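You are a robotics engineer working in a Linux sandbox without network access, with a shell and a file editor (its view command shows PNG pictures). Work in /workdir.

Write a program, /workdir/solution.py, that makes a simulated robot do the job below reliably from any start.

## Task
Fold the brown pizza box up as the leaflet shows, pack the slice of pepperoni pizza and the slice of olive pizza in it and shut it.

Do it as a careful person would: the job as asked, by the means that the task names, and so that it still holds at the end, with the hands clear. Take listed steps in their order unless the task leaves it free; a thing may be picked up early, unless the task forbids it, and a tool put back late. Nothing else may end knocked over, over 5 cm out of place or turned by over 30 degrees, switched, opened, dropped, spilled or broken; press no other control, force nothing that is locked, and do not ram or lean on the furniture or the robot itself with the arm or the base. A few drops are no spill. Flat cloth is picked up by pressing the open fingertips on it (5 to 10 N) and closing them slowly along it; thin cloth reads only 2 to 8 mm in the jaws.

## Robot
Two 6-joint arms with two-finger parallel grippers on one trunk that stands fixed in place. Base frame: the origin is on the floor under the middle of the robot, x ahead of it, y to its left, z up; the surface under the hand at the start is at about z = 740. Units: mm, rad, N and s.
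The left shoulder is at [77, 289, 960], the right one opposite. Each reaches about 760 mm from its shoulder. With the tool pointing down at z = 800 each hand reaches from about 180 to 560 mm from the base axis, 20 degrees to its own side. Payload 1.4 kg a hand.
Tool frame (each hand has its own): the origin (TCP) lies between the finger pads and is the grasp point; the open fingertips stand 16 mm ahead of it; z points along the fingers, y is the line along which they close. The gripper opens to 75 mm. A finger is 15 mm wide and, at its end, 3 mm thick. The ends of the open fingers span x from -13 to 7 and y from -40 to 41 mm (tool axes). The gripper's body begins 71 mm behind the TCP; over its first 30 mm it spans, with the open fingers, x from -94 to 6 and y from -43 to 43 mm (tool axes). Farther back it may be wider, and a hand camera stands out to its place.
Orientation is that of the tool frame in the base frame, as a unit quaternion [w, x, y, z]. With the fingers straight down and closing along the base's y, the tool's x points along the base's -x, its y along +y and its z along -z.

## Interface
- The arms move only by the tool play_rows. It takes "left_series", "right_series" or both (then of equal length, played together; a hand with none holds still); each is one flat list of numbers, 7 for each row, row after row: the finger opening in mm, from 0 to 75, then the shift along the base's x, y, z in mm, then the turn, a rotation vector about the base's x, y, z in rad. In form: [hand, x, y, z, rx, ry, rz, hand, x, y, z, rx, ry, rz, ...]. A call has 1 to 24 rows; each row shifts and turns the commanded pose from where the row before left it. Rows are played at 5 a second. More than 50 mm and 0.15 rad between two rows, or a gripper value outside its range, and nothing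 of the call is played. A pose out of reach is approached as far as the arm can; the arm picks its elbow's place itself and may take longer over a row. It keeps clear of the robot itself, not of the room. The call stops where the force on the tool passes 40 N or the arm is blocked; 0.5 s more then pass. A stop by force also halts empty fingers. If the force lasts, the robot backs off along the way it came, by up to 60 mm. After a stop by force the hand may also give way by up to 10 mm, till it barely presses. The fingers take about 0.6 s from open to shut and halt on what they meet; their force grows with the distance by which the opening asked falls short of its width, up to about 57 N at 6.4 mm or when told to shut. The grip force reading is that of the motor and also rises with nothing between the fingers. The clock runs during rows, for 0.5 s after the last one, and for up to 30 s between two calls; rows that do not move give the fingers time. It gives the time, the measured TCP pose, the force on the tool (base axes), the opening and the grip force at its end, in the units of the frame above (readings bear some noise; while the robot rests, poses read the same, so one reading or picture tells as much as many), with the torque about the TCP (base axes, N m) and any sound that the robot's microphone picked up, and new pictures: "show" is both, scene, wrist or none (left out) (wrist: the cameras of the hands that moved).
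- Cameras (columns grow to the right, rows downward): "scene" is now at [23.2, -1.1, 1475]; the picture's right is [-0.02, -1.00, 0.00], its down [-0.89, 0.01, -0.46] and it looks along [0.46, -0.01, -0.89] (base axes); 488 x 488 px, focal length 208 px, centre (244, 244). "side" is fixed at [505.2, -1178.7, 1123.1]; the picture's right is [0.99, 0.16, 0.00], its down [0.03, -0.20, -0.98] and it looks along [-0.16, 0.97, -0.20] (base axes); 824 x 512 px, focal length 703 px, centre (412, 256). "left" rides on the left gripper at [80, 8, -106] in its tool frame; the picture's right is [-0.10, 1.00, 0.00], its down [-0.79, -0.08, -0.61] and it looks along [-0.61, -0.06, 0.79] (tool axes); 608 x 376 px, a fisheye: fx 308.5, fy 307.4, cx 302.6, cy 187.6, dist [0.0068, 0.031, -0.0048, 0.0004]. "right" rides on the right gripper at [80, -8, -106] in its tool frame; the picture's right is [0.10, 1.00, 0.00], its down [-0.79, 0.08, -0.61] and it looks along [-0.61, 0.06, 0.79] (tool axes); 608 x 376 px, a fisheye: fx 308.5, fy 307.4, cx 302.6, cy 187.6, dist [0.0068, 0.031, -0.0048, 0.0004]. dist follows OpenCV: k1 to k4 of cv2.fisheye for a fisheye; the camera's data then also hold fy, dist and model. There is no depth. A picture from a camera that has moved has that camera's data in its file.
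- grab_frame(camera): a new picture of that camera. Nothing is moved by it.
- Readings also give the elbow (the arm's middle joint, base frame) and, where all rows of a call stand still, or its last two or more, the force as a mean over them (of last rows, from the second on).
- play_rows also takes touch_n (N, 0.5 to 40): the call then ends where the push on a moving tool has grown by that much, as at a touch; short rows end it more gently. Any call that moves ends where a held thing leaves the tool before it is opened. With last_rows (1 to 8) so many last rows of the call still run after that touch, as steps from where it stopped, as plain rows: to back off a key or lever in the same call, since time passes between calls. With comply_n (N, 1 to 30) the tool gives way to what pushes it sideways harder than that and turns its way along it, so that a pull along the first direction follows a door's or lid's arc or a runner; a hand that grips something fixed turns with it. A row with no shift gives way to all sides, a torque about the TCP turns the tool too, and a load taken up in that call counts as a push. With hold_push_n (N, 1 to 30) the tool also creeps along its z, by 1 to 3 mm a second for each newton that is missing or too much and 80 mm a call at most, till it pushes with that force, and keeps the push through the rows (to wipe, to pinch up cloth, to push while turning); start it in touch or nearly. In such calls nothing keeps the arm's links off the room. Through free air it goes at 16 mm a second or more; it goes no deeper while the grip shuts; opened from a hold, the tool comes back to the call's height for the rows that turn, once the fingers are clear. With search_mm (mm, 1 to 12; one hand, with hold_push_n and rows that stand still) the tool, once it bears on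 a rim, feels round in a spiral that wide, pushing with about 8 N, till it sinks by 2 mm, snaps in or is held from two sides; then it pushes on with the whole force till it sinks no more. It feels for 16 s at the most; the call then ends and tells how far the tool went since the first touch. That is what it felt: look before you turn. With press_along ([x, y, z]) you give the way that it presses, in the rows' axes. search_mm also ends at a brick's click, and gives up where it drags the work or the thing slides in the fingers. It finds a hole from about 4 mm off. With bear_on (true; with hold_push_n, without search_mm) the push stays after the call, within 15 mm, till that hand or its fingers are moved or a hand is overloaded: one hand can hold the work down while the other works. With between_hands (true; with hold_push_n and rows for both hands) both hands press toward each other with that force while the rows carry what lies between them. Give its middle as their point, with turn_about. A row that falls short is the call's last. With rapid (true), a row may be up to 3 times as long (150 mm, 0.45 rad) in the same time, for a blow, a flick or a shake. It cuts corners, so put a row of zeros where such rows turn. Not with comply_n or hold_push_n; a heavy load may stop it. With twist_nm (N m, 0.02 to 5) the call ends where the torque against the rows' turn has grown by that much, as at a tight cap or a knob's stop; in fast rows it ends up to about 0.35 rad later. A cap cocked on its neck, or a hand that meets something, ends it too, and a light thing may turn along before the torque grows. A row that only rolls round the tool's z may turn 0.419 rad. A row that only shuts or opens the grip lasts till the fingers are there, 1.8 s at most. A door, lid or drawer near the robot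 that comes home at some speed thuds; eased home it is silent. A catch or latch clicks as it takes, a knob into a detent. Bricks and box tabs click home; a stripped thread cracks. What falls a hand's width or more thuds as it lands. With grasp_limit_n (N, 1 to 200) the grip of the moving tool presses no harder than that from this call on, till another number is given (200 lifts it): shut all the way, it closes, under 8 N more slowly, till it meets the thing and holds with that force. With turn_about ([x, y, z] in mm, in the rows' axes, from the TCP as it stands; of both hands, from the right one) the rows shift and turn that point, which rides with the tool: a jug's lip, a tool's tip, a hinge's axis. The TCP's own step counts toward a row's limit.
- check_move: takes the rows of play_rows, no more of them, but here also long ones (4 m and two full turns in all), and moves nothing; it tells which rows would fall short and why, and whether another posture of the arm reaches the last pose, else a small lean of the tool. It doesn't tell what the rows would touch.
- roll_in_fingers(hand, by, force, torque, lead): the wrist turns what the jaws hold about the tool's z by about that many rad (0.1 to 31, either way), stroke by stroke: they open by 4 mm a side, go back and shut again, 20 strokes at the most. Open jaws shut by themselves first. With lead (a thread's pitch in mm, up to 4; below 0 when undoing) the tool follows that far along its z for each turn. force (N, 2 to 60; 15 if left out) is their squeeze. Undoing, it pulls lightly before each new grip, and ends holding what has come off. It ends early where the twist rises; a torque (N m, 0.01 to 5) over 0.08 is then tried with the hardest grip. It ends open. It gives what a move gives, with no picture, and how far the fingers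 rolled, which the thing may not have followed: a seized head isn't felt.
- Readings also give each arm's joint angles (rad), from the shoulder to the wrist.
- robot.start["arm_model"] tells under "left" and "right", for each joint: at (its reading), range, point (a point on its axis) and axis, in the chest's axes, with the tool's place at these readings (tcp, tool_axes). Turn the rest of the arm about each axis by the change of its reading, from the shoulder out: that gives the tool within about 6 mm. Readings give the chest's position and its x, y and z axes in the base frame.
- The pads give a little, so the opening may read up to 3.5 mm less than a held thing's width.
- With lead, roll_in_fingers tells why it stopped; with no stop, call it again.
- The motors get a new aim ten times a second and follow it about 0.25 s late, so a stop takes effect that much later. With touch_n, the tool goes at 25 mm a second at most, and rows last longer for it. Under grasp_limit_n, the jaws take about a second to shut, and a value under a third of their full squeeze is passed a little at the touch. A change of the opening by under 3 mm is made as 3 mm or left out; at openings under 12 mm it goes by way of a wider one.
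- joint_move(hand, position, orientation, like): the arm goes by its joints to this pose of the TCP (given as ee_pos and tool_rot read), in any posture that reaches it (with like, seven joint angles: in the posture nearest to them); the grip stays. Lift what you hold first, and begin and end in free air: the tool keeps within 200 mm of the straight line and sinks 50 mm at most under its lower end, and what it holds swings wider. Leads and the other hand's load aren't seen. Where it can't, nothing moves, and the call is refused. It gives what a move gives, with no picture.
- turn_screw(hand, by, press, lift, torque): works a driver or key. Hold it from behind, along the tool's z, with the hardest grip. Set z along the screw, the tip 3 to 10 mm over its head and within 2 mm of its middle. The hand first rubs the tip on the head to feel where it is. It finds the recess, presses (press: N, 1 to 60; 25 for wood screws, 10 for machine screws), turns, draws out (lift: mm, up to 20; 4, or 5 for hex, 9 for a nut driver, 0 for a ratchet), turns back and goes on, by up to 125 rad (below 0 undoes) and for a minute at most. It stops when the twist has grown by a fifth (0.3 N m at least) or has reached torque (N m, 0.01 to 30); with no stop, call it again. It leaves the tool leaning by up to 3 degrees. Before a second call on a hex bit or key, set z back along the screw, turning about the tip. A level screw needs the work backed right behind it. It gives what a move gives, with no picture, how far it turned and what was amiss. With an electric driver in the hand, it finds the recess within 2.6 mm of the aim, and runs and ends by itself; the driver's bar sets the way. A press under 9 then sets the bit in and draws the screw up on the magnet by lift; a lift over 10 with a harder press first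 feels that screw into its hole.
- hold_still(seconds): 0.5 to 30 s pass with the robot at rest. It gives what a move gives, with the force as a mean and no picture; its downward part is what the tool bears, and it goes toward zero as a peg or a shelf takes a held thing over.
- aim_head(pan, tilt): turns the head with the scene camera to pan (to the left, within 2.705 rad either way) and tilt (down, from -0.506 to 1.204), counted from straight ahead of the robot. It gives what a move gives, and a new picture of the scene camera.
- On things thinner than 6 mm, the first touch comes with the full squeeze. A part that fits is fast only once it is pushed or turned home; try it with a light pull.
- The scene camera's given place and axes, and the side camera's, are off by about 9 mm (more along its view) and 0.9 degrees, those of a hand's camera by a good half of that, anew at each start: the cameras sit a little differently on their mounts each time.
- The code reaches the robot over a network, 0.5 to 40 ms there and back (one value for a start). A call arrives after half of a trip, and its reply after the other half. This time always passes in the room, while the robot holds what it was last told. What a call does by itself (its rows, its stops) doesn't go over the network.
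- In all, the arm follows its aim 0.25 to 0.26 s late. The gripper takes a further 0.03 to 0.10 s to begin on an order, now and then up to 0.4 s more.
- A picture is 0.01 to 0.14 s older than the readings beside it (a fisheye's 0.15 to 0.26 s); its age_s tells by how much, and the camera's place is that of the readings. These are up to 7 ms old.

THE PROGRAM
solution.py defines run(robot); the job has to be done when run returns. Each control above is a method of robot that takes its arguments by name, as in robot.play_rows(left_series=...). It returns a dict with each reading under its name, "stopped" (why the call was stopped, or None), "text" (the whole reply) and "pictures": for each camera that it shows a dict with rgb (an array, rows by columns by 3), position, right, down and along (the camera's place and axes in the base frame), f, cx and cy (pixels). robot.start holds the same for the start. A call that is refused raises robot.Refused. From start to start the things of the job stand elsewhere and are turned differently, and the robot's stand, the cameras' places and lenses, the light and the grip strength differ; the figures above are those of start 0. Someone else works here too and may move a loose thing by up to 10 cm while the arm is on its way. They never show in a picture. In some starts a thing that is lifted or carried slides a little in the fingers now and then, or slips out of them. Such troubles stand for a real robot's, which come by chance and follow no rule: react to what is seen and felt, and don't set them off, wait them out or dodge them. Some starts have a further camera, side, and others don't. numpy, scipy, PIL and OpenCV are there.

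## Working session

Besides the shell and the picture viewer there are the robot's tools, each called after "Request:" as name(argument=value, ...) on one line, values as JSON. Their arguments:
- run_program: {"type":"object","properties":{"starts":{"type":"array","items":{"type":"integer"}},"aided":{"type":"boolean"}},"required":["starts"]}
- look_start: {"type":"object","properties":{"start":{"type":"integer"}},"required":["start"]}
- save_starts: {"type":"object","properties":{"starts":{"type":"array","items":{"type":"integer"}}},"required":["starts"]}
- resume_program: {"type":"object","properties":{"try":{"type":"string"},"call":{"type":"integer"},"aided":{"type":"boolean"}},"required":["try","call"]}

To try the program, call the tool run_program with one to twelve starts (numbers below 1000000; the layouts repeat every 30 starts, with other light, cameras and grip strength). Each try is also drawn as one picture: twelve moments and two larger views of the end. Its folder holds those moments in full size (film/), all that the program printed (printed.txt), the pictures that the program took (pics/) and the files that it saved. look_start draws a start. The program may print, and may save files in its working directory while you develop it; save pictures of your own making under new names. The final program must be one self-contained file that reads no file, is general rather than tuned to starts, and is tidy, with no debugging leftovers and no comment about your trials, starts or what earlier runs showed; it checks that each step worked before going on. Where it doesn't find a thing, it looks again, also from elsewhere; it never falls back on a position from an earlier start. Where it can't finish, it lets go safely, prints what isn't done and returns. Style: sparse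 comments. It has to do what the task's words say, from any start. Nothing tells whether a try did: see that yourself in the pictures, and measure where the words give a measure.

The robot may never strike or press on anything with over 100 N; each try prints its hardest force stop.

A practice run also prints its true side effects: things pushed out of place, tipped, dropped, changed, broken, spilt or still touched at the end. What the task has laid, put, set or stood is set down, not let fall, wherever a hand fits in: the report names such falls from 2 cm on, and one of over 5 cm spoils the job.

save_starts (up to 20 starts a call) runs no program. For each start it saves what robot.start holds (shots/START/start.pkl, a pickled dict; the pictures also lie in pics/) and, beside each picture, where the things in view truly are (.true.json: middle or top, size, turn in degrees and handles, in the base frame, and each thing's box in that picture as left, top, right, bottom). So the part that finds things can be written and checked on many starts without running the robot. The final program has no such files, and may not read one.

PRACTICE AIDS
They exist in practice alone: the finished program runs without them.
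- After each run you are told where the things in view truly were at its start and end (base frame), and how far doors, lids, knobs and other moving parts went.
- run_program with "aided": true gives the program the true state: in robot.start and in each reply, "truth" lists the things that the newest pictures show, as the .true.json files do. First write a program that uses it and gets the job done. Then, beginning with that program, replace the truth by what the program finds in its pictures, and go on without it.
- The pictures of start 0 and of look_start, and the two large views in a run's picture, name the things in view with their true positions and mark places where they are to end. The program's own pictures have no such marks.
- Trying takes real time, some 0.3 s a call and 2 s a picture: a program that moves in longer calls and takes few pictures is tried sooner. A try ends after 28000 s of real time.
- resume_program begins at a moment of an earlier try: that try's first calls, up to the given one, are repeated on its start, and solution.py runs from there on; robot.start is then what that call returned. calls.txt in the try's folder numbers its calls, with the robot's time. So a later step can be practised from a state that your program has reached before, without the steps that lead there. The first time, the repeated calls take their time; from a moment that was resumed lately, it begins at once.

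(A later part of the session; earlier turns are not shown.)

Request:
run_program(starts=[240,241,242,243,244,245,246,247,248,249,250,251], aided=true)

```text
start 240: the program ran to its end; ended at 1807 s after 848 calls; force stops 0; side effects: none; picture: runs/119_start240/film.png
truly, at the start (base frame, mm): brown pizza box middle [296.0, 130.0, 741.0], turned 28.0 degrees; slice of pepperoni pizza middle [340.0, -265.0, 761.0], turned -134.0 degrees; brown pizza box inside top [295.0, 132.0, 743.0], turned 28.0 degrees; slice of olive pizza middle [399.0, -175.0, 761.0], turned 48.0 degrees; wooden serving board middle [370.0, -220.0, 746.0], turned -34.0 degrees; brown pizza box front wall middle [349.0, 27.0, 741.0], turned to -0.0 degrees (shut 90.0, open 0.0); brown pizza box right side middle [394.0, 181.0, 741.0], turned to 0.0 degrees (shut 90.0, open 0.0); brown pizza box wall top middle [362.0, 3.0, 741.0], turned to -0.0 degrees (shut 90.0, open 0.0); brown pizza box left side middle [198.0, 79.0, 741.0], turned to 0.0 degrees (shut 90.0, open 0.0); brown pizza box right front ear middle [448.0, 77.0, 741.0], turned to -0.0 degrees (shut 90.0, open 0.0); brown pizza box inner wall middle [375.0, -21.0, 741.0], turned to 0.0 degrees (shut 90.0, open 0.0); brown pizza box back wall middle [242.0, 233.0, 741.0], turned to -0.0 degrees (shut 90.0, open 0.0); brown pizza box left front ear middle [252.0, -25.0, 741.0], turned to -0.0 degrees (shut 90.0, open 0.0); brown pizza box right back ear middle [341.0, 283.0, 741.0], turned to 0.0 degrees (shut 90.0, open 0.0); brown pizza box left back ear middle [145.0, 181.0, 741.0], turned to 0.0 degrees (shut 90.0, open 0.0); brown pizza box lid middle [191.0, 331.0, 741.0], turned to -0.0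 degrees (shut 90.0, open 0.0)
truly, at the end (base frame, mm): brown pizza box middle [318.0, 112.0, 741.0], turned -4.0 degrees; slice of pepperoni pizza middle [358.0, 119.0, 752.0], turned 26.0 degrees; brown pizza box inside top [318.0, 113.0, 743.0], turned -4.0 degrees; slice of olive pizza middle [312.0, 75.0, 752.0], turned 56.0 degrees; brown pizza box left back ear middle [264.0, 204.0, 766.0], turned to 89.5 degrees (shut 90.0, open 0.0); brown pizza box back wall middle [324.0, 204.0, 766.0], turned to 87.5 degrees (shut 90.0, open 0.0); brown pizza box right back ear middle [383.0, 196.0, 766.0], turned to 89.4 degrees (shut 90.0, open 0.0); wooden serving board middle [370.0, -220.0, 746.0], turned -34.0 degrees; brown pizza box left lid wing middle [236.0, 122.0, 767.0], turned to 89.8 degrees (shut 90.0, open 0.0); brown pizza box lid middle [318.0, 119.0, 786.0], turned to 94.7 degrees (shut 90.0, open 0.0); brown pizza box left side middle [231.0, 118.0, 766.0], turned to 89.6 degrees (shut 90.0, open 0.0)
truly, parts that move: brown pizza box front wall turns from 90 (shut) to 0 (open) degrees: -0 at the start, -0 to 91.3 on the way, 89.4 at the end; brown pizza box right side turns from 90 (shut) to 0 (open) degrees: 0 at the start, 0 to 139.5 on the way, 89.9 at the end; brown pizza box wall top turns from 90 (shut) to 0 (open) degrees: -0 at the start, -0.2 to 97.2 on the way, 90.1 at the end; brown pizza box left side turns from 90 (shut) to 0 (open) degrees: 0 at the start, 0 to 137.9 on the way, 89.6 at the end; brown pizza box right front ear turns from 90 (shut) to 0 (open) degrees: -0 at the start, -10 to 167.1 on the way, 89.6 at the end; brown pizza box inner wall turns from 90 (shut) to 0 (open) degrees: 0 at the start, 0 to 110.9 on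 the way, 89 at the end; brown pizza box back wall turns from 90 (shut) to 0 (open) degrees: -0 at the start, -1.3 to 90.5 on the way, 87.5 at the end; brown pizza box left front ear turns from 90 (shut) to 0 (open) degrees: -0 at the start, -6.2 to 172 on the way, 89.6 at the end

start 241: the program ran to its end; ended at 1425 s after 635 calls; force stops 0; side effects: none; picture: runs/119_start241/film.png
truly, at the start (base frame, mm): brown pizza box middle [390.0, 182.0, 741.0], turned 36.0 degrees; slice of pepperoni pizza middle [536.0, -94.0, 761.0], turned 62.0 degrees; brown pizza box inside top [389.0, 183.0, 743.0], turned 36.0 degrees; slice of olive pizza middle [505.0, -196.0, 761.0], turned -116.0 degrees; brown pizza box left side middle [300.0, 117.0, 741.0], turned to 0.0 degrees (shut 90.0, open 0.0); brown pizza box left back ear middle [233.0, 211.0, 741.0], turned to 0.0 degrees (shut 90.0, open 0.0); brown pizza box left front ear middle [368.0, 22.0, 741.0], turned to -0.0 degrees (shut 90.0, open 0.0); brown pizza box back wall middle [322.0, 276.0, 741.0], turned to -0.0 degrees (shut 90.0, open 0.0); brown pizza box front wall middle [457.0, 88.0, 741.0], turned to -0.0 degrees (shut 90.0, open 0.0); brown pizza box wall top middle [473.0, 65.0, 741.0], turned to -0.0 degrees (shut 90.0, open 0.0); brown pizza box right side middle [480.0, 246.0, 741.0], turned to 0.0 degrees (shut 90.0, open 0.0); brown pizza box inner wall middle [489.0, 43.0, 741.0], turned to -0.0 degrees (shut 90.0, open 0.0); brown pizza box left lid wing middle [174.0, 309.0, 741.0], turned to 0.0 degrees (shut 90.0, open 0.0); brown pizza box right back ear middle [412.0, 340.0, 741.0], turned to 0.0 degrees (shut 90.0, open 0.0); brown pizza box lid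 middle [258.0, 366.0, 741.0], turned to -0.0 degrees (shut 90.0, open 0.0); brown pizza box right front ear middle [548.0, 151.0, 741.0], turned to -0.0 degrees (shut 90.0, open 0.0)
truly, at the end (base frame, mm): brown pizza box middle [367.0, 163.0, 741.0], turned -13.0 degrees; slice of pepperoni pizza middle [398.0, 148.0, 752.0], turned 168.0 degrees; brown pizza box inside top [367.0, 165.0, 743.0], turned -13.0 degrees; slice of olive pizza middle [346.0, 175.0, 752.0], turned -13.0 degrees; brown pizza box left back ear middle [329.0, 263.0, 766.0], turned to 89.5 degrees (shut 90.0, open 0.0); brown pizza box back wall middle [388.0, 253.0, 766.0], turned to 87.5 degrees (shut 90.0, open 0.0); brown pizza box left lid wing middle [289.0, 186.0, 767.0], turned to 92.5 degrees (shut 90.0, open 0.0); brown pizza box left side middle [282.0, 183.0, 766.0], turned to 89.6 degrees (shut 90.0, open 0.0); brown pizza box right back ear middle [445.0, 235.0, 765.0], turned to 89.4 degrees (shut 90.0, open 0.0); brown pizza box lid middle [368.0, 170.0, 786.0], turned to 94.7 degrees (shut 90.0, open 0.0); brown pizza box right lid wing middle [447.0, 149.0, 767.0], turned to 90.4 degrees (shut 90.0, open 0.0)
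truly, parts that move: brown pizza box left side turns from 90 (shut) to 0 (open) degrees: 0 at the start, 0 to 136.2 on the way, 89.6 at the end; brown pizza box left back ear turns from 90 (shut) to 0 (open) degrees: 0 at the start, -3.1 to 172 on the way, 89.5 at the end; brown pizza box left front ear turns from 90 (shut) to 0 (open) degrees: -0 at the start, -3.1 to 171.9 on the way, 89.6 at the end; brown pizza box back wall turns from 90 (shut) to 0 (open) degrees: -0 at the start, -0.7 to 90.5 on the way, 87.5 at the end; brown pizza box front wall turns from 90 (shut) to 0 (open) degrees: -0 at the start, -0.3 to 91.1 on the way, 89.4 at the end; brown pizza box wall top turns from 90 (shut) to 0 (open) degrees: -0 at the start, -0.2 to 98.3 on the way, 89.4 at the end; brown pizza box right side turns from 90 (shut) to 0 (open) degrees: 0 at the start, 0 to 138.4 on the way, 90.2 at the end; brown pizza box inner wall turns from 90 (shut) to 0 (open) degrees: -0 at the start, -0 to 108.5 on the way, 89.8 at the end

start 242: the program ran to its end; ended at 1750 s after 809 calls; force stops 2, the hardest at 40 N; side effects: none; picture: runs/119_start242/film.png
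truly, at the start (base frame, mm): brown pizza box middle [449.0, 195.0, 741.0], turned 1.0 degrees; slice of pepperoni pizza middle [573.0, -222.0, 761.0], turned -144.0 degrees; brown pizza box inside top [449.0, 196.0, 743.0], turned 1.0 degrees; slice of olive pizza middle [647.0, -145.0, 761.0], turned 38.0 degrees; brown pizza box left front ear middle [341.0, 75.0, 741.0], turned to -0.0 degrees (shut 90.0, open 0.0); brown pizza box left side middle [338.0, 192.0, 741.0], turned to 0.0 degrees (shut 90.0, open 0.0); brown pizza box front wall middle [451.0, 79.0, 741.0], turned to -0.0 degrees (shut 90.0, open 0.0); brown pizza box wall top middle [452.0, 51.0, 741.0], turned to -0.0 degrees (shut 90.0, open 0.0); brown pizza box inner wall middle [452.0, 24.0, 741.0], turned to 0.0 degrees (shut 90.0, open 0.0); brown pizza box left back ear middle [336.0, 308.0, 741.0], turned to 0.0 degrees (shut 90.0, open 0.0); brown pizza box back wall middle [447.0, 310.0, 741.0], turned to -0.0 degrees (shut 90.0, open 0.0); brown pizza box right front ear middle [562.0, 79.0, 741.0], turned to -0.0 degrees (shut 90.0, open 0.0); brown pizza box right side middle [560.0, 197.0, 741.0], turned to 0.0 degrees (shut 90.0, open 0.0); brown pizza box left lid wing middle [344.0, 422.0, 741.0], turned to 0.0 degrees (shut 90.0, open 0.0); brown pizza box right back ear middle [557.0, 312.0, 741.0], turned to 0.0 degrees (shut 90.0, open 0.0); brown pizza box lid middle [445.0, 421.0, 741.0], turned to 0.0 degrees (shut 90.0, open 0.0)
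truly, at the end (base frame, mm): brown pizza box middle [408.0, 114.0, 741.0], turned 4.0 degrees; slice of pepperoni pizza middle [417.0, 76.0, 752.0], turned -56.0 degrees; brown pizza box inside top [408.0, 116.0, 743.0], turned 4.0 degrees; slice of olive pizza middle [393.0, 144.0, 752.0], turned 125.0 degrees; brown pizza box left back ear middle [342.0, 198.0, 766.0], turned to 89.4 degrees (shut 90.0, open 0.0); brown pizza box back wall middle [401.0, 206.0, 766.0], turned to 87.5 degrees (shut 90.0, open 0.0); brown pizza box right back ear middle [460.0, 207.0, 765.0], turned to 89.4 degrees (shut 90.0, open 0.0); brown pizza box left lid wing middle [327.0, 112.0, 767.0], turned to 92.6 degrees (shut 90.0, open 0.0)
truly, parts that move: brown pizza box left front ear turns from 90 (shut) to 0 (open) degrees: -0 at the start, -0.3 to 169.6 on the way, 89.6 at the end; brown pizza box left side turns from 90 (shut) to 0 (open) degrees: 0 at the start, 0 to 134.3 on the way, 89.6 at the end; brown pizza box front wall turns from 90 (shut) to 0 (open) degrees: -0 at the start, -0 to 91 on the way, 89.4 at the end; brown pizza box wall top turns from 90 (shut) to 0 (open) degrees: -0 at the start, -0.3 to 98 on the way, 90.1 at the end; brown pizza box inner wall turns from 90 (shut) to 0 (open) degrees: 0 at the start, 0 to 108.7 on the way, 89.1 at the end; brown pizza box left back ear turns from 90 (shut) to 0 (open) degrees: 0 at the start, -0.2 to 171.6 on the way, 89.4 at the end; brown pizza box back wall turns from 90 (shut) to 0 (open) degrees: -0 at the start, -1.2 to 90.5 on the way, 87.5 at the end; brown pizza box right front ear turns from 90 (shut) to 0 (open) degrees: -0 at the start, -2.6 to 172 on the way, 89.6 at the end

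start 243: the program ran to its end; ended at 1619 s after 735 calls; force stops 0; side effects: none; picture: runs/119_start243/film.png
truly, at the start (base frame, mm): brown pizza box middle [422.0, 230.0, 741.0], turned -5.0 degrees; slice of pepperoni pizza middle [421.0, -167.0, 761.0], turned -48.0 degrees; brown pizza box inside top [422.0, 232.0, 743.0], turned -5.0 degrees; slice of olive pizza middle [337.0, -101.0, 761.0], turned 134.0 degrees; brown pizza box left front ear middle [301.0, 124.0, 741.0], turned to -0.0 degrees (shut 90.0, open 0.0); brown pizza box left side middle [312.0, 241.0, 741.0], turned to 0.0 degrees (shut 90.0, open 0.0); brown pizza box front wall middle [411.0, 115.0, 741.0], turned to -0.0 degrees (shut 90.0, open 0.0); brown pizza box wall top middle [409.0, 88.0, 741.0], turned to -0.0 degrees (shut 90.0, open 0.0); brown pizza box inner wall middle [406.0, 61.0, 741.0], turned to 0.0 degrees (shut 90.0, open 0.0); brown pizza box left back ear middle [323.0, 355.0, 741.0], turned to 0.0 degrees (shut 90.0, open 0.0); brown pizza box back wall middle [433.0, 346.0, 741.0], turned to -0.0 degrees (shut 90.0, open 0.0); brown pizza box right front ear middle [521.0, 103.0, 741.0], turned to -0.0 degrees (shut 90.0, open 0.0); brown pizza box right side middle [532.0, 220.0, 741.0], turned to 0.0 degrees (shut 90.0, open 0.0); wooden serving board middle [379.0, -134.0, 746.0], turned 52.0 degrees; brown pizza box left lid wing middle [343.0, 468.0, 741.0], turned to 0.0 degrees (shut 90.0, open 0.0); brown pizza box right back ear middle [543.0, 335.0, 741.0], turned to 0.0 degrees (shut 90.0, open 0.0)
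truly, at the end (base frame, mm): brown pizza box middle [312.0, 109.0, 741.0], turned 8.0 degrees; slice of pepperoni pizza middle [349.0, 121.0, 752.0], turned 39.0 degrees; brown pizza box inside top [311.0, 110.0, 743.0], turned 8.0 degrees; slice of olive pizza middle [310.0, 73.0, 752.0], turned 70.0 degrees; brown pizza box back wall middle [298.0, 200.0, 766.0], turned to 87.5 degrees (shut 90.0, open 0.0); brown pizza box left back ear middle [240.0, 188.0, 766.0], turned to 89.5 degrees (shut 90.0, open 0.0); brown pizza box right back ear middle [357.0, 205.0, 765.0], turned to 89.5 degrees (shut 90.0, open 0.0); brown pizza box lid middle [310.0, 116.0, 786.0], turned to 94.7 degrees (shut 90.0, open 0.0); brown pizza box left lid wing middle [230.0, 101.0, 767.0], turned to 91.9 degrees (shut 90.0, open 0.0); brown pizza box left side middle [226.0, 96.0, 766.0], turned to 89.6 degrees (shut 90.0, open 0.0); brown pizza box right lid wing middle [392.0, 125.0, 767.0], turned to 90.2 degrees (shut 90.0, open 0.0); wooden serving board middle [379.0, -134.0, 746.0], turned 52.0 degrees
truly, parts that move: brown pizza box left front ear turns from 90 (shut) to 0 (open) degrees: -0 at the start, -2.1 to 170.2 on the way, 89.6 at the end; brown pizza box left side turns from 90 (shut) to 0 (open) degrees: 0 at the start, 0 to 135.5 on the way, 89.6 at the end; brown pizza box front wall turns from 90 (shut) to 0 (open) degrees: -0 at the start, -0 to 90.9 on the way, 89.4 at the end; brown pizza box wall top turns from 90 (shut) to 0 (open) degrees: -0 at the start, -0.2 to 98.2 on the way, 89.1 at the end; brown pizza box inner wall turns from 90 (shut) to 0 (open) degrees: 0 at the start, 0 to 108.8 on the way, 90.1 at the end; brown pizza box left back ear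 turns from 90 (shut) to 0 (open) degrees: 0 at the start, -2.1 to 172 on the way, 89.5 at the end; brown pizza box back wall turns from 90 (shut) to 0 (open) degrees: -0 at the start, -0.9 to 90.5 on the way, 87.5 at the end; brown pizza box right front ear turns from 90 (shut) to 0 (open) degrees: -0 at the start, -6.4 to 169.5 on the way, 89.6 at the end

start 244: the program ran to its end; ended at 1545 s after 665 calls; force stops 1, the hardest at 40 N; side effects: none; picture: runs/119_start244/film.png
truly, at the start (base frame, mm): brown pizza box middle [374.0, 93.0, 741.0], turned -25.0 degrees; slice of pepperoni pizza middle [311.0, -330.0, 761.0], turned -107.0 degrees; brown pizza box inside top [375.0, 95.0, 743.0], turned -25.0 degrees; slice of olive pizza middle [323.0, -224.0, 761.0], turned 75.0 degrees; wooden serving board middle [317.0, -277.0, 746.0], turned -7.0 degrees; brown pizza box left lid wing middle [382.0, 344.0, 741.0], turned to 0.0 degrees (shut 90.0, open 0.0); brown pizza box inner wall middle [301.0, -60.0, 741.0], turned to 0.0 degrees (shut 90.0, open 0.0); brown pizza box right front ear middle [423.0, -60.0, 741.0], turned to -0.0 degrees (shut 90.0, open 0.0); brown pizza box wall top middle [312.0, -36.0, 741.0], turned to -0.0 degrees (shut 90.0, open 0.0); brown pizza box lid flap middle [517.0, 393.0, 741.0], turned to 0.0 degrees (shut 90.0, open 0.0); brown pizza box front wall middle [324.0, -11.0, 741.0], turned to -0.0 degrees (shut 90.0, open 0.0); brown pizza box lid middle [471.0, 298.0, 741.0], turned to 0.0 degrees (shut 90.0, open 0.0); brown pizza box left back ear middle [324.0, 245.0, 741.0], turned to 0.0 degrees (shut 90.0, open 0.0); brown pizza box left front ear middle [224.0, 35.0, 741.0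], turned to -0.0 degrees (shut 90.0, open 0.0); brown pizza box right side middle [474.0, 46.0, 741.0], turned to 0.0 degrees (shut 90.0, open 0.0); brown pizza box back wall middle [424.0, 198.0, 741.0], turned to -0.0 degrees (shut 90.0, open 0.0)
truly, at the end (base frame, mm): brown pizza box middle [387.0, 42.0, 741.0], turned 9.0 degrees; slice of pepperoni pizza middle [421.0, 56.0, 752.0], turned 39.0 degrees; brown pizza box inside top [386.0, 44.0, 743.0], turned 9.0 degrees; slice of olive pizza middle [354.0, 29.0, 752.0], turned -141.0 degrees; wooden serving board middle [317.0, -277.0, 746.0], turned -7.0 degrees; brown pizza box left back ear middle [314.0, 121.0, 766.0], turned to 89.4 degrees (shut 90.0, open 0.0); brown pizza box back wall middle [373.0, 134.0, 766.0], turned to 87.5 degrees (shut 90.0, open 0.0)
truly, parts that move: brown pizza box left lid wing turns from 90 (shut) to 0 (open) degrees: 0 at the start, 0 to 172 on the way, 93.2 at the end; brown pizza box inner wall turns from 90 (shut) to 0 (open) degrees: 0 at the start, 0 to 109.7 on the way, 88.9 at the end; brown pizza box right front ear turns from 90 (shut) to 0 (open) degrees: -0 at the start, -2.8 to 168.8 on the way, 89.6 at the end; brown pizza box wall top turns from 90 (shut) to 0 (open) degrees: -0 at the start, -0.2 to 97.6 on the way, 90.4 at the end; brown pizza box lid flap turns from 90 (shut) to 0 (open) degrees: 0 at the start, 0 to 100.2 on the way, 84.9 at the end; brown pizza box front wall turns from 90 (shut) to 0 (open) degrees: -0 at the start, -0 to 91 on the way, 89.4 at the end; brown pizza box lid turns from 90 (shut) to 0 (open) degrees: 0 at the start, -3.8 to 94.5 on the way, 94.5 at the end; brown pizza box left back ear turns from 90 (shut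) to 0 (open) degrees: 0 at the start, -1.1 to 170.9 on the way, 89.4 at the end

start 245: the program ran to its end; ended at 1692 s after 745 calls; force stops 0; side effects: none; picture: runs/119_start245/film.png
truly, at the start (base frame, mm): brown pizza box middle [442.0, 63.0, 741.0], turned -17.0 degrees; slice of pepperoni pizza middle [369.0, -365.0, 761.0], turned -105.0 degrees; brown pizza box inside top [443.0, 64.0, 743.0], turned -17.0 degrees; slice of olive pizza middle [377.0, -258.0, 761.0], turned 77.0 degrees; wooden serving board middle [373.0, -312.0, 746.0], turned -5.0 degrees; brown pizza box left lid wing middle [413.0, 312.0, 741.0], turned to 0.0 degrees (shut 90.0, open 0.0); brown pizza box inner wall middle [393.0, -100.0, 741.0], turned to 0.0 degrees (shut 90.0, open 0.0); brown pizza box wall top middle [400.0, -74.0, 741.0], turned to -0.0 degrees (shut 90.0, open 0.0); brown pizza box left back ear middle [371.0, 205.0, 741.0], turned to 0.0 degrees (shut 90.0, open 0.0); brown pizza box front wall middle [409.0, -48.0, 741.0], turned to -0.0 degrees (shut 90.0, open 0.0); brown pizza box right front ear middle [514.0, -82.0, 741.0], turned to -0.0 degrees (shut 90.0, open 0.0); brown pizza box lid flap middle [540.0, 380.0, 741.0], turned to 0.0 degrees (shut 90.0, open 0.0); brown pizza box lid middle [509.0, 279.0, 741.0], turned to 0.0 degrees (shut 90.0, open 0.0); brown pizza box left front ear middle [302.0, -17.0, 741.0], turned to -0.0 degrees (shut 90.0, open 0.0); brown pizza box back wall middle [476.0, 173.0, 741.0], turned to -0.0 degrees (shut 90.0, open 0.0); brown pizza box left side middle [337.0, 95.0, 741.0], turned to 0.0 degrees (shut 90.0, open 0.0)
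truly, at the end (base frame, mm): brown pizza box middle [374.0, 66.0, 741.0], turned 19.0 degrees; slice of pepperoni pizza middle [414.0, 81.0, 752.0], turned 50.0 degrees; brown pizza box inside top [373.0, 68.0, 743.0], turned 19.0 degrees; slice of olive pizza middle [345.0, 46.0, 752.0], turned -131.0 degrees; wooden serving board middle [373.0, -311.0, 746.0], turned -5.0 degrees; brown pizza box back wall middle [344.0, 154.0, 766.0], turned to 87.6 degrees (shut 90.0, open 0.0); brown pizza box right back ear middle [401.0, 169.0, 765.0], turned to 89.4 degrees (shut 90.0, open 0.0); brown pizza box left back ear middle [289.0, 131.0, 766.0], turned to 89.4 degrees (shut 90.0, open 0.0)
truly, parts that move: brown pizza box left lid wing turns from 90 (shut) to 0 (open) degrees: 0 at the start, 0 to 172 on the way, 99.4 at the end; brown pizza box inner wall turns from 90 (shut) to 0 (open) degrees: 0 at the start, 0 to 110.5 on the way, 88.8 at the end; brown pizza box wall top turns from 90 (shut) to 0 (open) degrees: -0 at the start, -0.3 to 98.5 on the way, 90.4 at the end; brown pizza box left back ear turns from 90 (shut) to 0 (open) degrees: 0 at the start, -2.2 to 171.8 on the way, 89.4 at the end; brown pizza box front wall turns from 90 (shut) to 0 (open) degrees: -0 at the start, -0 to 91 on the way, 89.4 at the end; brown pizza box right front ear turns from 90 (shut) to 0 (open) degrees: -0 at the start, -5 to 164.2 on the way, 89.6 at the end; brown pizza box lid flap turns from 90 (shut) to 0 (open) degrees: 0 at the start, 0 to 112.9 on the way, 85.1 at the end; brown pizza box lid turns from 90 (shut) to 0 (open) degrees: 0 at the start, -8.8 to 94.6 on the way, 94.6 at the end

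start 246: the program ran to its end; ended at 1770 s after 815 calls; force stops 0; side effects: none; picture: runs/119_start246/film.png
truly, at the start (base frame, mm): brown pizza box middle [370.0, 223.0, 741.0], turned 8.0 degrees; slice of pepperoni pizza middle [453.0, -179.0, 761.0], turned -95.0 degrees; brown pizza box inside top [370.0, 224.0, 743.0], turned 8.0 degrees; slice of olive pizza middle [442.0, -72.0, 761.0], turned 87.0 degrees; brown pizza box left side middle [260.0, 208.0, 741.0], turned to 0.0 degrees (shut 90.0, open 0.0); brown pizza box left front ear middle [276.0, 92.0, 741.0], turned to -0.0 degrees (shut 90.0, open 0.0); brown pizza box front wall middle [385.0, 108.0, 741.0], turned to -0.0 degrees (shut 90.0, open 0.0); brown pizza box wall top middle [389.0, 81.0, 741.0], turned to -0.0 degrees (shut 90.0, open 0.0); brown pizza box inner wall middle [392.0, 54.0, 741.0], turned to 0.0 degrees (shut 90.0, open 0.0); brown pizza box left back ear middle [245.0, 322.0, 741.0], turned to 0.0 degrees (shut 90.0, open 0.0); brown pizza box back wall middle [355.0, 337.0, 741.0], turned to -0.0 degrees (shut 90.0, open 0.0); brown pizza box right side middle [480.0, 237.0, 741.0], turned to 0.0 degrees (shut 90.0, open 0.0); brown pizza box right front ear middle [495.0, 121.0, 741.0], turned to -0.0 degrees (shut 90.0, open 0.0); brown pizza box right back ear middle [464.0, 351.0, 741.0], turned to 0.0 degrees (shut 90.0, open 0.0); brown pizza box left lid wing middle [240.0, 437.0, 741.0], turned to 0.0 degrees (shut 90.0, open 0.0); brown pizza box lid middle [340.0, 447.0, 741.0], turned to 0.0 degrees (shut 90.0, open 0.0)
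truly, at the end (base frame, mm): brown pizza box middle [346.0, 101.0, 741.0], turned 1.0 degrees; slice of pepperoni pizza middle [383.0, 104.0, 752.0], turned 31.0 degrees; brown pizza box inside top [346.0, 103.0, 743.0], turned 1.0 degrees; slice of olive pizza middle [315.0, 91.0, 752.0], turned -148.0 degrees; brown pizza box left back ear middle [284.0, 188.0, 766.0], turned to 89.5 degrees (shut 90.0, open 0.0); brown pizza box back wall middle [344.0, 194.0, 766.0], turned to 87.5 degrees (shut 90.0, open 0.0); brown pizza box right back ear middle [403.0, 191.0, 765.0], turned to 89.4 degrees (shut 90.0, open 0.0); brown pizza box lid middle [346.0, 108.0, 786.0], turned to 94.7 degrees (shut 90.0, open 0.0); brown pizza box left lid wing middle [264.0, 104.0, 767.0], turned to 89.0 degrees (shut 90.0, open 0.0); brown pizza box left side middle [259.0, 99.0, 766.0], turned to 89.6 degrees (shut 90.0, open 0.0)
truly, parts that move: brown pizza box left side turns from 90 (shut) to 0 (open) degrees: 0 at the start, 0 to 134.3 on the way, 89.6 at the end; brown pizza box left front ear turns from 90 (shut) to 0 (open) degrees: -0 at the start, -0.3 to 172 on the way, 89.6 at the end; brown pizza box front wall turns from 90 (shut) to 0 (open) degrees: -0 at the start, -0 to 90.8 on the way, 89.4 at the end; brown pizza box wall top turns from 90 (shut) to 0 (open) degrees: -0 at the start, -0.2 to 97.3 on the way, 89.3 at the end; brown pizza box inner wall turns from 90 (shut) to 0 (open) degrees: 0 at the start, 0 to 110.3 on the way, 89.8 at the end; brown pizza box left back ear turns from 90 (shut) to 0 (open) degrees: 0 at the start, -0.3 to 172 on the way, 89.5 at the end; brown pizza box back wall turns from 90 (shut) to 0 (open) degrees: -0 at the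 start, -1.1 to 90.5 on the way, 87.5 at the end; brown pizza box right side turns from 90 (shut) to 0 (open) degrees: 0 at the start, 0 to 139 on the way, 90 at the end

start 247: the program ran to its end; ended at 1594 s after 738 calls; force stops 0; side effects: none; picture: runs/119_start247/film.png
truly, at the start (base frame, mm): brown pizza box middle [349.0, 91.0, 741.0], turned -29.0 degrees; slice of pepperoni pizza middle [314.0, -228.0, 761.0], turned 155.0 degrees; brown pizza box inside top [350.0, 92.0, 743.0], turned -29.0 degrees; slice of olive pizza middle [417.0, -255.0, 761.0], turned -23.0 degrees; brown pizza box front wall middle [293.0, -11.0, 741.0], turned to -0.0 degrees (shut 90.0, open 0.0); brown pizza box left side middle [252.0, 144.0, 741.0], turned to 0.0 degrees (shut 90.0, open 0.0); brown pizza box wall top middle [280.0, -35.0, 741.0], turned to -0.0 degrees (shut 90.0, open 0.0); brown pizza box right side middle [446.0, 37.0, 741.0], turned to 0.0 degrees (shut 90.0, open 0.0); brown pizza box left front ear middle [195.0, 41.0, 741.0], turned to -0.0 degrees (shut 90.0, open 0.0); wooden serving board middle [365.0, -241.0, 746.0], turned -105.0 degrees; brown pizza box inner wall middle [267.0, -58.0, 741.0], turned to 0.0 degrees (shut 90.0, open 0.0); brown pizza box back wall middle [405.0, 192.0, 741.0], turned to -0.0 degrees (shut 90.0, open 0.0); brown pizza box right front ear middle [389.0, -65.0, 741.0], turned to -0.0 degrees (shut 90.0, open 0.0); brown pizza box left back ear middle [308.0, 245.0, 741.0], turned to 0.0 degrees (shut 90.0, open 0.0); brown pizza box right back ear middle [501.0, 138.0, 741.0], turned to 0.0 degrees (shut 90.0, open 0.0); brown pizza box lid middle [458.0, 289.0, 741.0],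 turned to 0.0 degrees (shut 90.0, open 0.0)
truly, at the end (base frame, mm): brown pizza box middle [380.0, 52.0, 741.0], turned 3.0 degrees; slice of pepperoni pizza middle [347.0, 43.0, 752.0], turned -146.0 degrees; brown pizza box inside top [380.0, 54.0, 743.0], turned 3.0 degrees; slice of olive pizza middle [417.0, 69.0, 752.0], turned 32.0 degrees; wooden serving board middle [365.0, -241.0, 746.0], turned -105.0 degrees; brown pizza box left back ear middle [316.0, 138.0, 766.0], turned to 89.4 degrees (shut 90.0, open 0.0); brown pizza box back wall middle [376.0, 144.0, 766.0], turned to 87.5 degrees (shut 90.0, open 0.0)
truly, parts that move: brown pizza box front wall turns from 90 (shut) to 0 (open) degrees: -0 at the start, -0 to 90.8 on the way, 89.4 at the end; brown pizza box left side turns from 90 (shut) to 0 (open) degrees: 0 at the start, 0 to 132.4 on the way, 89.6 at the end; brown pizza box wall top turns from 90 (shut) to 0 (open) degrees: -0 at the start, -0.2 to 98.5 on the way, 90.7 at the end; brown pizza box right side turns from 90 (shut) to 0 (open) degrees: 0 at the start, 0 to 136.6 on the way, 89.6 at the end; brown pizza box left front ear turns from 90 (shut) to 0 (open) degrees: -0 at the start, -0 to 167.7 on the way, 89.6 at the end; brown pizza box inner wall turns from 90 (shut) to 0 (open) degrees: 0 at the start, 0 to 100.2 on the way, 88.4 at the end; brown pizza box back wall turns from 90 (shut) to 0 (open) degrees: -0 at the start, -0.8 to 90.5 on the way, 87.5 at the end; brown pizza box right front ear turns from 90 (shut) to 0 (open) degrees: -0 at the start, -3.8 to 168.9 on the way, 89.6 at the end

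start 248: the program ran to its end; ended at 2242 s after 1133 calls; force stops 0; side effects: pizza pepperoni broken; picture: runs/119_start248/film.png
truly, at the start (base frame, mm): brown pizza box middle [273.0, 264.0, 741.0], turned 13.0 degrees; slice of pepperoni pizza middle [411.0, -168.0, 761.0], turned -115.0 degrees; brown pizza box inside top [272.0, 266.0, 743.0], turned 13.0 degrees; slice of olive pizza middle [438.0, -64.0, 761.0], turned 67.0 degrees; brown pizza box front wall middle [298.0, 151.0, 741.0], turned to -0.0 degrees (shut 90.0, open 0.0); brown pizza box right side middle [381.0, 288.0, 741.0], turned to 0.0 degrees (shut 90.0, open 0.0); brown pizza box wall top middle [304.0, 124.0, 741.0], turned to -0.0 degrees (shut 90.0, open 0.0); brown pizza box right front ear middle [406.0, 173.0, 741.0], turned to -0.0 degrees (shut 90.0, open 0.0); brown pizza box inner wall middle [310.0, 98.0, 741.0], turned to 0.0 degrees (shut 90.0, open 0.0); brown pizza box left side middle [165.0, 240.0, 741.0], turned to 0.0 degrees (shut 90.0, open 0.0); brown pizza box back wall middle [247.0, 377.0, 741.0], turned to -0.0 degrees (shut 90.0, open 0.0); brown pizza box left front ear middle [190.0, 125.0, 741.0], turned to -0.0 degrees (shut 90.0, open 0.0); brown pizza box right back ear middle [355.0, 400.0, 741.0], turned to 0.0 degrees (shut 90.0, open 0.0); brown pizza box left back ear middle [140.0, 352.0, 741.0], turned to 0.0 degrees (shut 90.0, open 0.0); brown pizza box lid middle [223.0, 485.0, 741.0], turned to 0.0 degrees (shut 90.0, open 0.0); brown pizza box right lid wing middle [321.0, 510.0, 741.0], turned to 0.0 degrees (shut 90.0, open 0.0)
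truly, at the end (base frame, mm): brown pizza box middle [308.0, 130.0, 741.0], turned 5.0 degrees; slice of pepperoni pizza middle [285.0, 139.0, 750.0], turned 5.0 degrees; brown pizza box inside top [308.0, 132.0, 743.0], turned 5.0 degrees; slice of olive pizza middle [339.0, 124.0, 752.0], turned -174.0 degrees; brown pizza box back wall middle [300.0, 222.0, 766.0], turned to 87.8 degrees (shut 90.0, open 0.0); brown pizza box left back ear middle [241.0, 213.0, 766.0], turned to 89.9 degrees (shut 90.0, open 0.0); brown pizza box right back ear middle [360.0, 223.0, 766.0], turned to 89.4 degrees (shut 90.0, open 0.0); brown pizza box lid middle [307.0, 137.0, 786.0], turned to 94.2 degrees (shut 90.0, open 0.0); brown pizza box left lid wing middle [227.0, 127.0, 768.0], turned to 93.5 degrees (shut 90.0, open 0.0); brown pizza box left side middle [221.0, 123.0, 766.0], turned to 89.5 degrees (shut 90.0, open 0.0); brown pizza box right lid wing middle [389.0, 141.0, 768.0], turned to 90.5 degrees (shut 90.0, open 0.0); brown pizza box right side middle [394.0, 137.0, 766.0], turned to 89.5 degrees (shut 90.0, open 0.0)
truly, parts that move: brown pizza box front wall turns from 90 (shut) to 0 (open) degrees: -0 at the start, -0 to 90.9 on the way, 89.4 at the end; brown pizza box right side turns from 90 (shut) to 0 (open) degrees: 0 at the start, 0 to 140 on the way, 89.5 at the end; brown pizza box wall top turns from 90 (shut) to 0 (open) degrees: -0 at the start, -0.2 to 98.2 on the way, 90.2 at the end; brown pizza box right front ear turns from 90 (shut) to 0 (open) degrees: -0 at the start, -10.1 to 153.1 on the way, 89.6 at the end; brown pizza box inner wall turns from 90 (shut) to 0 (open) degrees: 0 at the start, 0 to 109.5 on the way, 88.9 at the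 end; brown pizza box left side turns from 90 (shut) to 0 (open) degrees: 0 at the start, 0 to 139 on the way, 89.5 at the end; brown pizza box back wall turns from 90 (shut) to 0 (open) degrees: -0 at the start, -0.7 to 90.5 on the way, 87.8 at the end; brown pizza box left front ear turns from 90 (shut) to 0 (open) degrees: -0 at the start, -8.5 to 170 on the way, 89.6 at the end

start 249: the program ran to its end; ended at 1619 s after 721 calls; force stops 0; side effects: none; picture: runs/119_start249/film.png
truly, at the start (base frame, mm): brown pizza box middle [314.0, 79.0, 741.0], turned 11.0 degrees; slice of pepperoni pizza middle [350.0, -206.0, 761.0], turned 20.0 degrees; brown pizza box inside top [314.0, 81.0, 743.0], turned 11.0 degrees; slice of olive pizza middle [258.0, -261.0, 761.0], turned -158.0 degrees; wooden serving board middle [304.0, -234.0, 746.0], turned 120.0 degrees; brown pizza box left side middle [205.0, 58.0, 741.0], turned to 0.0 degrees (shut 90.0, open 0.0); brown pizza box inner wall middle [346.0, -88.0, 741.0], turned to 0.0 degrees (shut 90.0, open 0.0); brown pizza box wall top middle [341.0, -62.0, 741.0], turned to -0.0 degrees (shut 90.0, open 0.0); brown pizza box back wall middle [292.0, 193.0, 741.0], turned to -0.0 degrees (shut 90.0, open 0.0); brown pizza box front wall middle [336.0, -35.0, 741.0], turned to -0.0 degrees (shut 90.0, open 0.0); brown pizza box left front ear middle [228.0, -57.0, 741.0], turned to -0.0 degrees (shut 90.0, open 0.0); brown pizza box left back ear middle [184.0, 171.0, 741.0], turned to 0.0 degrees (shut 90.0, open 0.0); brown pizza box right side middle [423.0, 100.0, 741.0], turned to 0.0 degrees (shut 90.0, open 0.0); brown pizza box right back ear middle [401.0, 213.0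, 741.0], turned to 0.0 degrees (shut 90.0, open 0.0); brown pizza box right front ear middle [445.0, -16.0, 741.0], turned to -0.0 degrees (shut 90.0, open 0.0); brown pizza box lid middle [271.0, 301.0, 741.0], turned to 0.0 degrees (shut 90.0, open 0.0)
truly, at the end (base frame, mm): brown pizza box middle [405.0, 78.0, 741.0], turned -22.0 degrees; slice of pepperoni pizza middle [432.0, 58.0, 752.0], turned 160.0 degrees; brown pizza box inside top [406.0, 80.0, 743.0], turned -22.0 degrees; slice of olive pizza middle [386.0, 93.0, 752.0], turned -23.0 degrees; wooden serving board middle [304.0, -234.0, 746.0], turned 120.0 degrees; brown pizza box left back ear middle [382.0, 182.0, 766.0], turned to 89.5 degrees (shut 90.0, open 0.0); brown pizza box back wall middle [440.0, 164.0, 766.0], turned to 87.5 degrees (shut 90.0, open 0.0); brown pizza box left lid wing middle [332.0, 112.0, 767.0], turned to 92.3 degrees (shut 90.0, open 0.0); brown pizza box left side middle [325.0, 110.0, 766.0], turned to 89.6 degrees (shut 90.0, open 0.0)
truly, parts that move: brown pizza box left side turns from 90 (shut) to 0 (open) degrees: 0 at the start, 0 to 137.4 on the way, 89.6 at the end; brown pizza box inner wall turns from 90 (shut) to 0 (open) degrees: 0 at the start, 0 to 110.2 on the way, 89.5 at the end; brown pizza box wall top turns from 90 (shut) to 0 (open) degrees: -0 at the start, -0.2 to 98.3 on the way, 89.7 at the end; brown pizza box back wall turns from 90 (shut) to 0 (open) degrees: -0 at the start, -0.9 to 90.5 on the way, 87.5 at the end; brown pizza box front wall turns from 90 (shut) to 0 (open) degrees: -0 at the start, -1.1 to 90.9 on the way, 89.4 at the end; brown pizza box left front ear turns from 90 (shut) to 0 (open) degrees: -0 at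 the start, -5.5 to 170.1 on the way, 89.6 at the end; brown pizza box left back ear turns from 90 (shut) to 0 (open) degrees: 0 at the start, -5.5 to 172 on the way, 89.5 at the end; brown pizza box right side turns from 90 (shut) to 0 (open) degrees: 0 at the start, 0 to 139.9 on the way, 90.4 at the end

start 250: the program ran to its end; ended at 1688 s after 735 calls; force stops 0; side effects: pizza pepperoni broken; picture: runs/119_start250/film.png
truly, at the start (base frame, mm): brown pizza box middle [375.0, 157.0, 741.0], turned -15.0 degrees; slice of pepperoni pizza middle [563.0, -224.0, 761.0], turned -75.0 degrees; brown pizza box inside top [375.0, 159.0, 743.0], turned -15.0 degrees; slice of olive pizza middle [517.0, -128.0, 761.0], turned 107.0 degrees; brown pizza box left side middle [268.0, 187.0, 741.0], turned to 0.0 degrees (shut 90.0, open 0.0); brown pizza box back wall middle [405.0, 269.0, 741.0], turned to -0.0 degrees (shut 90.0, open 0.0); brown pizza box front wall middle [344.0, 46.0, 741.0], turned to -0.0 degrees (shut 90.0, open 0.0); brown pizza box right side middle [481.0, 128.0, 741.0], turned to 0.0 degrees (shut 90.0, open 0.0); brown pizza box left back ear middle [299.0, 298.0, 741.0], turned to 0.0 degrees (shut 90.0, open 0.0); brown pizza box wall top middle [336.0, 19.0, 741.0], turned to -0.0 degrees (shut 90.0, open 0.0); brown pizza box left front ear middle [237.0, 73.0, 741.0], turned to -0.0 degrees (shut 90.0, open 0.0); brown pizza box right back ear middle [512.0, 239.0, 741.0], turned to 0.0 degrees (shut 90.0, open 0.0); brown pizza box inner wall middle [329.0, -7.0, 741.0], turned to 0.0 degrees (shut 90.0, open 0.0); brown pizza box right front ear middle [450.0, 14.0, 741.0], turned to -0.0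 degrees (shut 90.0, open 0.0); brown pizza box lid middle [435.0, 375.0, 741.0], turned to 0.0 degrees (shut 90.0, open 0.0); brown pizza box left lid wing middle [339.0, 405.0, 741.0], turned to 0.0 degrees (shut 90.0, open 0.0)
truly, at the end (base frame, mm): brown pizza box middle [363.0, 113.0, 741.0], turned -13.0 degrees; slice of pepperoni pizza middle [409.0, 114.0, 752.0], turned 17.0 degrees; brown pizza box inside top [363.0, 114.0, 743.0], turned -13.0 degrees; slice of olive pizza middle [349.0, 81.0, 752.0], turned 47.0 degrees; brown pizza box left back ear middle [324.0, 212.0, 766.0], turned to 89.5 degrees (shut 90.0, open 0.0); brown pizza box back wall middle [383.0, 203.0, 766.0], turned to 87.5 degrees (shut 90.0, open 0.0); brown pizza box left lid wing middle [284.0, 135.0, 767.0], turned to 92.1 degrees (shut 90.0, open 0.0); brown pizza box left side middle [278.0, 132.0, 766.0], turned to 89.6 degrees (shut 90.0, open 0.0); brown pizza box right back ear middle [440.0, 186.0, 766.0], turned to 89.4 degrees (shut 90.0, open 0.0); brown pizza box lid middle [364.0, 120.0, 786.0], turned to 94.7 degrees (shut 90.0, open 0.0)
truly, parts that move: brown pizza box left side turns from 90 (shut) to 0 (open) degrees: 0 at the start, 0 to 132 on the way, 89.6 at the end; brown pizza box back wall turns from 90 (shut) to 0 (open) degrees: -0 at the start, -1 to 90.5 on the way, 87.5 at the end; brown pizza box front wall turns from 90 (shut) to 0 (open) degrees: -0 at the start, -0 to 90.7 on the way, 89.4 at the end; brown pizza box right side turns from 90 (shut) to 0 (open) degrees: 0 at the start, 0 to 137.9 on the way, 89.7 at the end; brown pizza box left back ear turns from 90 (shut) to 0 (open) degrees: 0 at the start, 0 to 172 on the way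, 89.5 at the end; brown pizza box wall top turns from 90 (shut) to 0 (open) degrees: -0 at the start, -0.2 to 98.5 on the way, 89.8 at the end; brown pizza box left front ear turns from 90 (shut) to 0 (open) degrees: -0 at the start, -0 to 168.4 on the way, 89.6 at the end; brown pizza box right back ear turns from 90 (shut) to 0 (open) degrees: 0 at the start, -5.8 to 172 on the way, 89.4 at the end

start 251: the program ran to its end; ended at 1878 s after 896 calls; force stops 1, the hardest at 40 N; side effects: none; picture: runs/119_start251/film.png
truly, at the start (base frame, mm): brown pizza box middle [357.0, 203.0, 741.0], turned -28.0 degrees; slice of pepperoni pizza middle [405.0, -140.0, 761.0], turned 128.0 degrees; brown pizza box inside top [358.0, 204.0, 743.0], turned -28.0 degrees; slice of olive pizza middle [486.0, -210.0, 761.0], turned -50.0 degrees; brown pizza box front wall middle [302.0, 101.0, 741.0], turned to -0.0 degrees (shut 90.0, open 0.0); brown pizza box left front ear middle [204.0, 152.0, 741.0], turned to -0.0 degrees (shut 90.0, open 0.0); brown pizza box left side middle [260.0, 256.0, 741.0], turned to 0.0 degrees (shut 90.0, open 0.0); brown pizza box wall top middle [289.0, 77.0, 741.0], turned to -0.0 degrees (shut 90.0, open 0.0); brown pizza box inner wall middle [276.0, 53.0, 741.0], turned to 0.0 degrees (shut 90.0, open 0.0); brown pizza box right front ear middle [398.0, 47.0, 741.0], turned to -0.0 degrees (shut 90.0, open 0.0); brown pizza box right side middle [454.0, 150.0, 741.0], turned to 0.0 degrees (shut 90.0, open 0.0); brown pizza box back wall middle [412.0, 305.0, 741.0], turned to -0.0 degrees (shut 90.0, open 0.0); brown pizza box left back ear middle [315.0, 357.0, 741.0], turned to 0.0 degrees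 (shut 90.0, open 0.0); brown pizza box right back ear middle [509.0, 252.0, 741.0], turned to 0.0 degrees (shut 90.0, open 0.0); brown pizza box lid middle [465.0, 402.0, 741.0], turned to 0.0 degrees (shut 90.0, open 0.0); brown pizza box left lid wing middle [378.0, 453.0, 741.0], turned to 0.0 degrees (shut 90.0, open 0.0)
truly, at the end (base frame, mm): brown pizza box middle [344.0, 48.0, 741.0], turned -1.0 degrees; slice of pepperoni pizza middle [331.0, 17.0, 752.0], turned 60.0 degrees; brown pizza box inside top [344.0, 50.0, 743.0], turned -1.0 degrees; slice of olive pizza middle [387.0, 51.0, 752.0], turned 29.0 degrees; brown pizza box left back ear middle [286.0, 138.0, 766.0], turned to 89.3 degrees (shut 90.0, open 0.0); brown pizza box back wall middle [345.0, 142.0, 766.0], turned to 86.2 degrees (shut 90.0, open 0.0); brown pizza box right back ear middle [405.0, 136.0, 766.0], turned to 89.3 degrees (shut 90.0, open 0.0)
truly, parts that move: brown pizza box front wall turns from 90 (shut) to 0 (open) degrees: -0 at the start, -0 to 91.6 on the way, 89.4 at the end; brown pizza box left front ear turns from 90 (shut) to 0 (open) degrees: -0 at the start, -2.6 to 172 on the way, 89.6 at the end; brown pizza box left side turns from 90 (shut) to 0 (open) degrees: 0 at the start, 0 to 135.9 on the way, 89.2 at the end; brown pizza box wall top turns from 90 (shut) to 0 (open) degrees: -0 at the start, -0.2 to 97.1 on the way, 91 at the end; brown pizza box inner wall turns from 90 (shut) to 0 (open) degrees: 0 at the start, 0 to 108.4 on the way, 88.2 at the end; brown pizza box right front ear turns from 90 (shut) to 0 (open) degrees: -0 at the start, -2 to 146.1 on the way, 89.6 at the end; brown pizza box right side turns from 90 (shut) to 0 (open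) degrees: 0 at the start, 0 to 135.4 on the way, 89.2 at the end; brown pizza box back wall turns from 90 (shut) to 0 (open) degrees: -0 at the start, -0.4 to 90.5 on the way, 86.2 at the end
```

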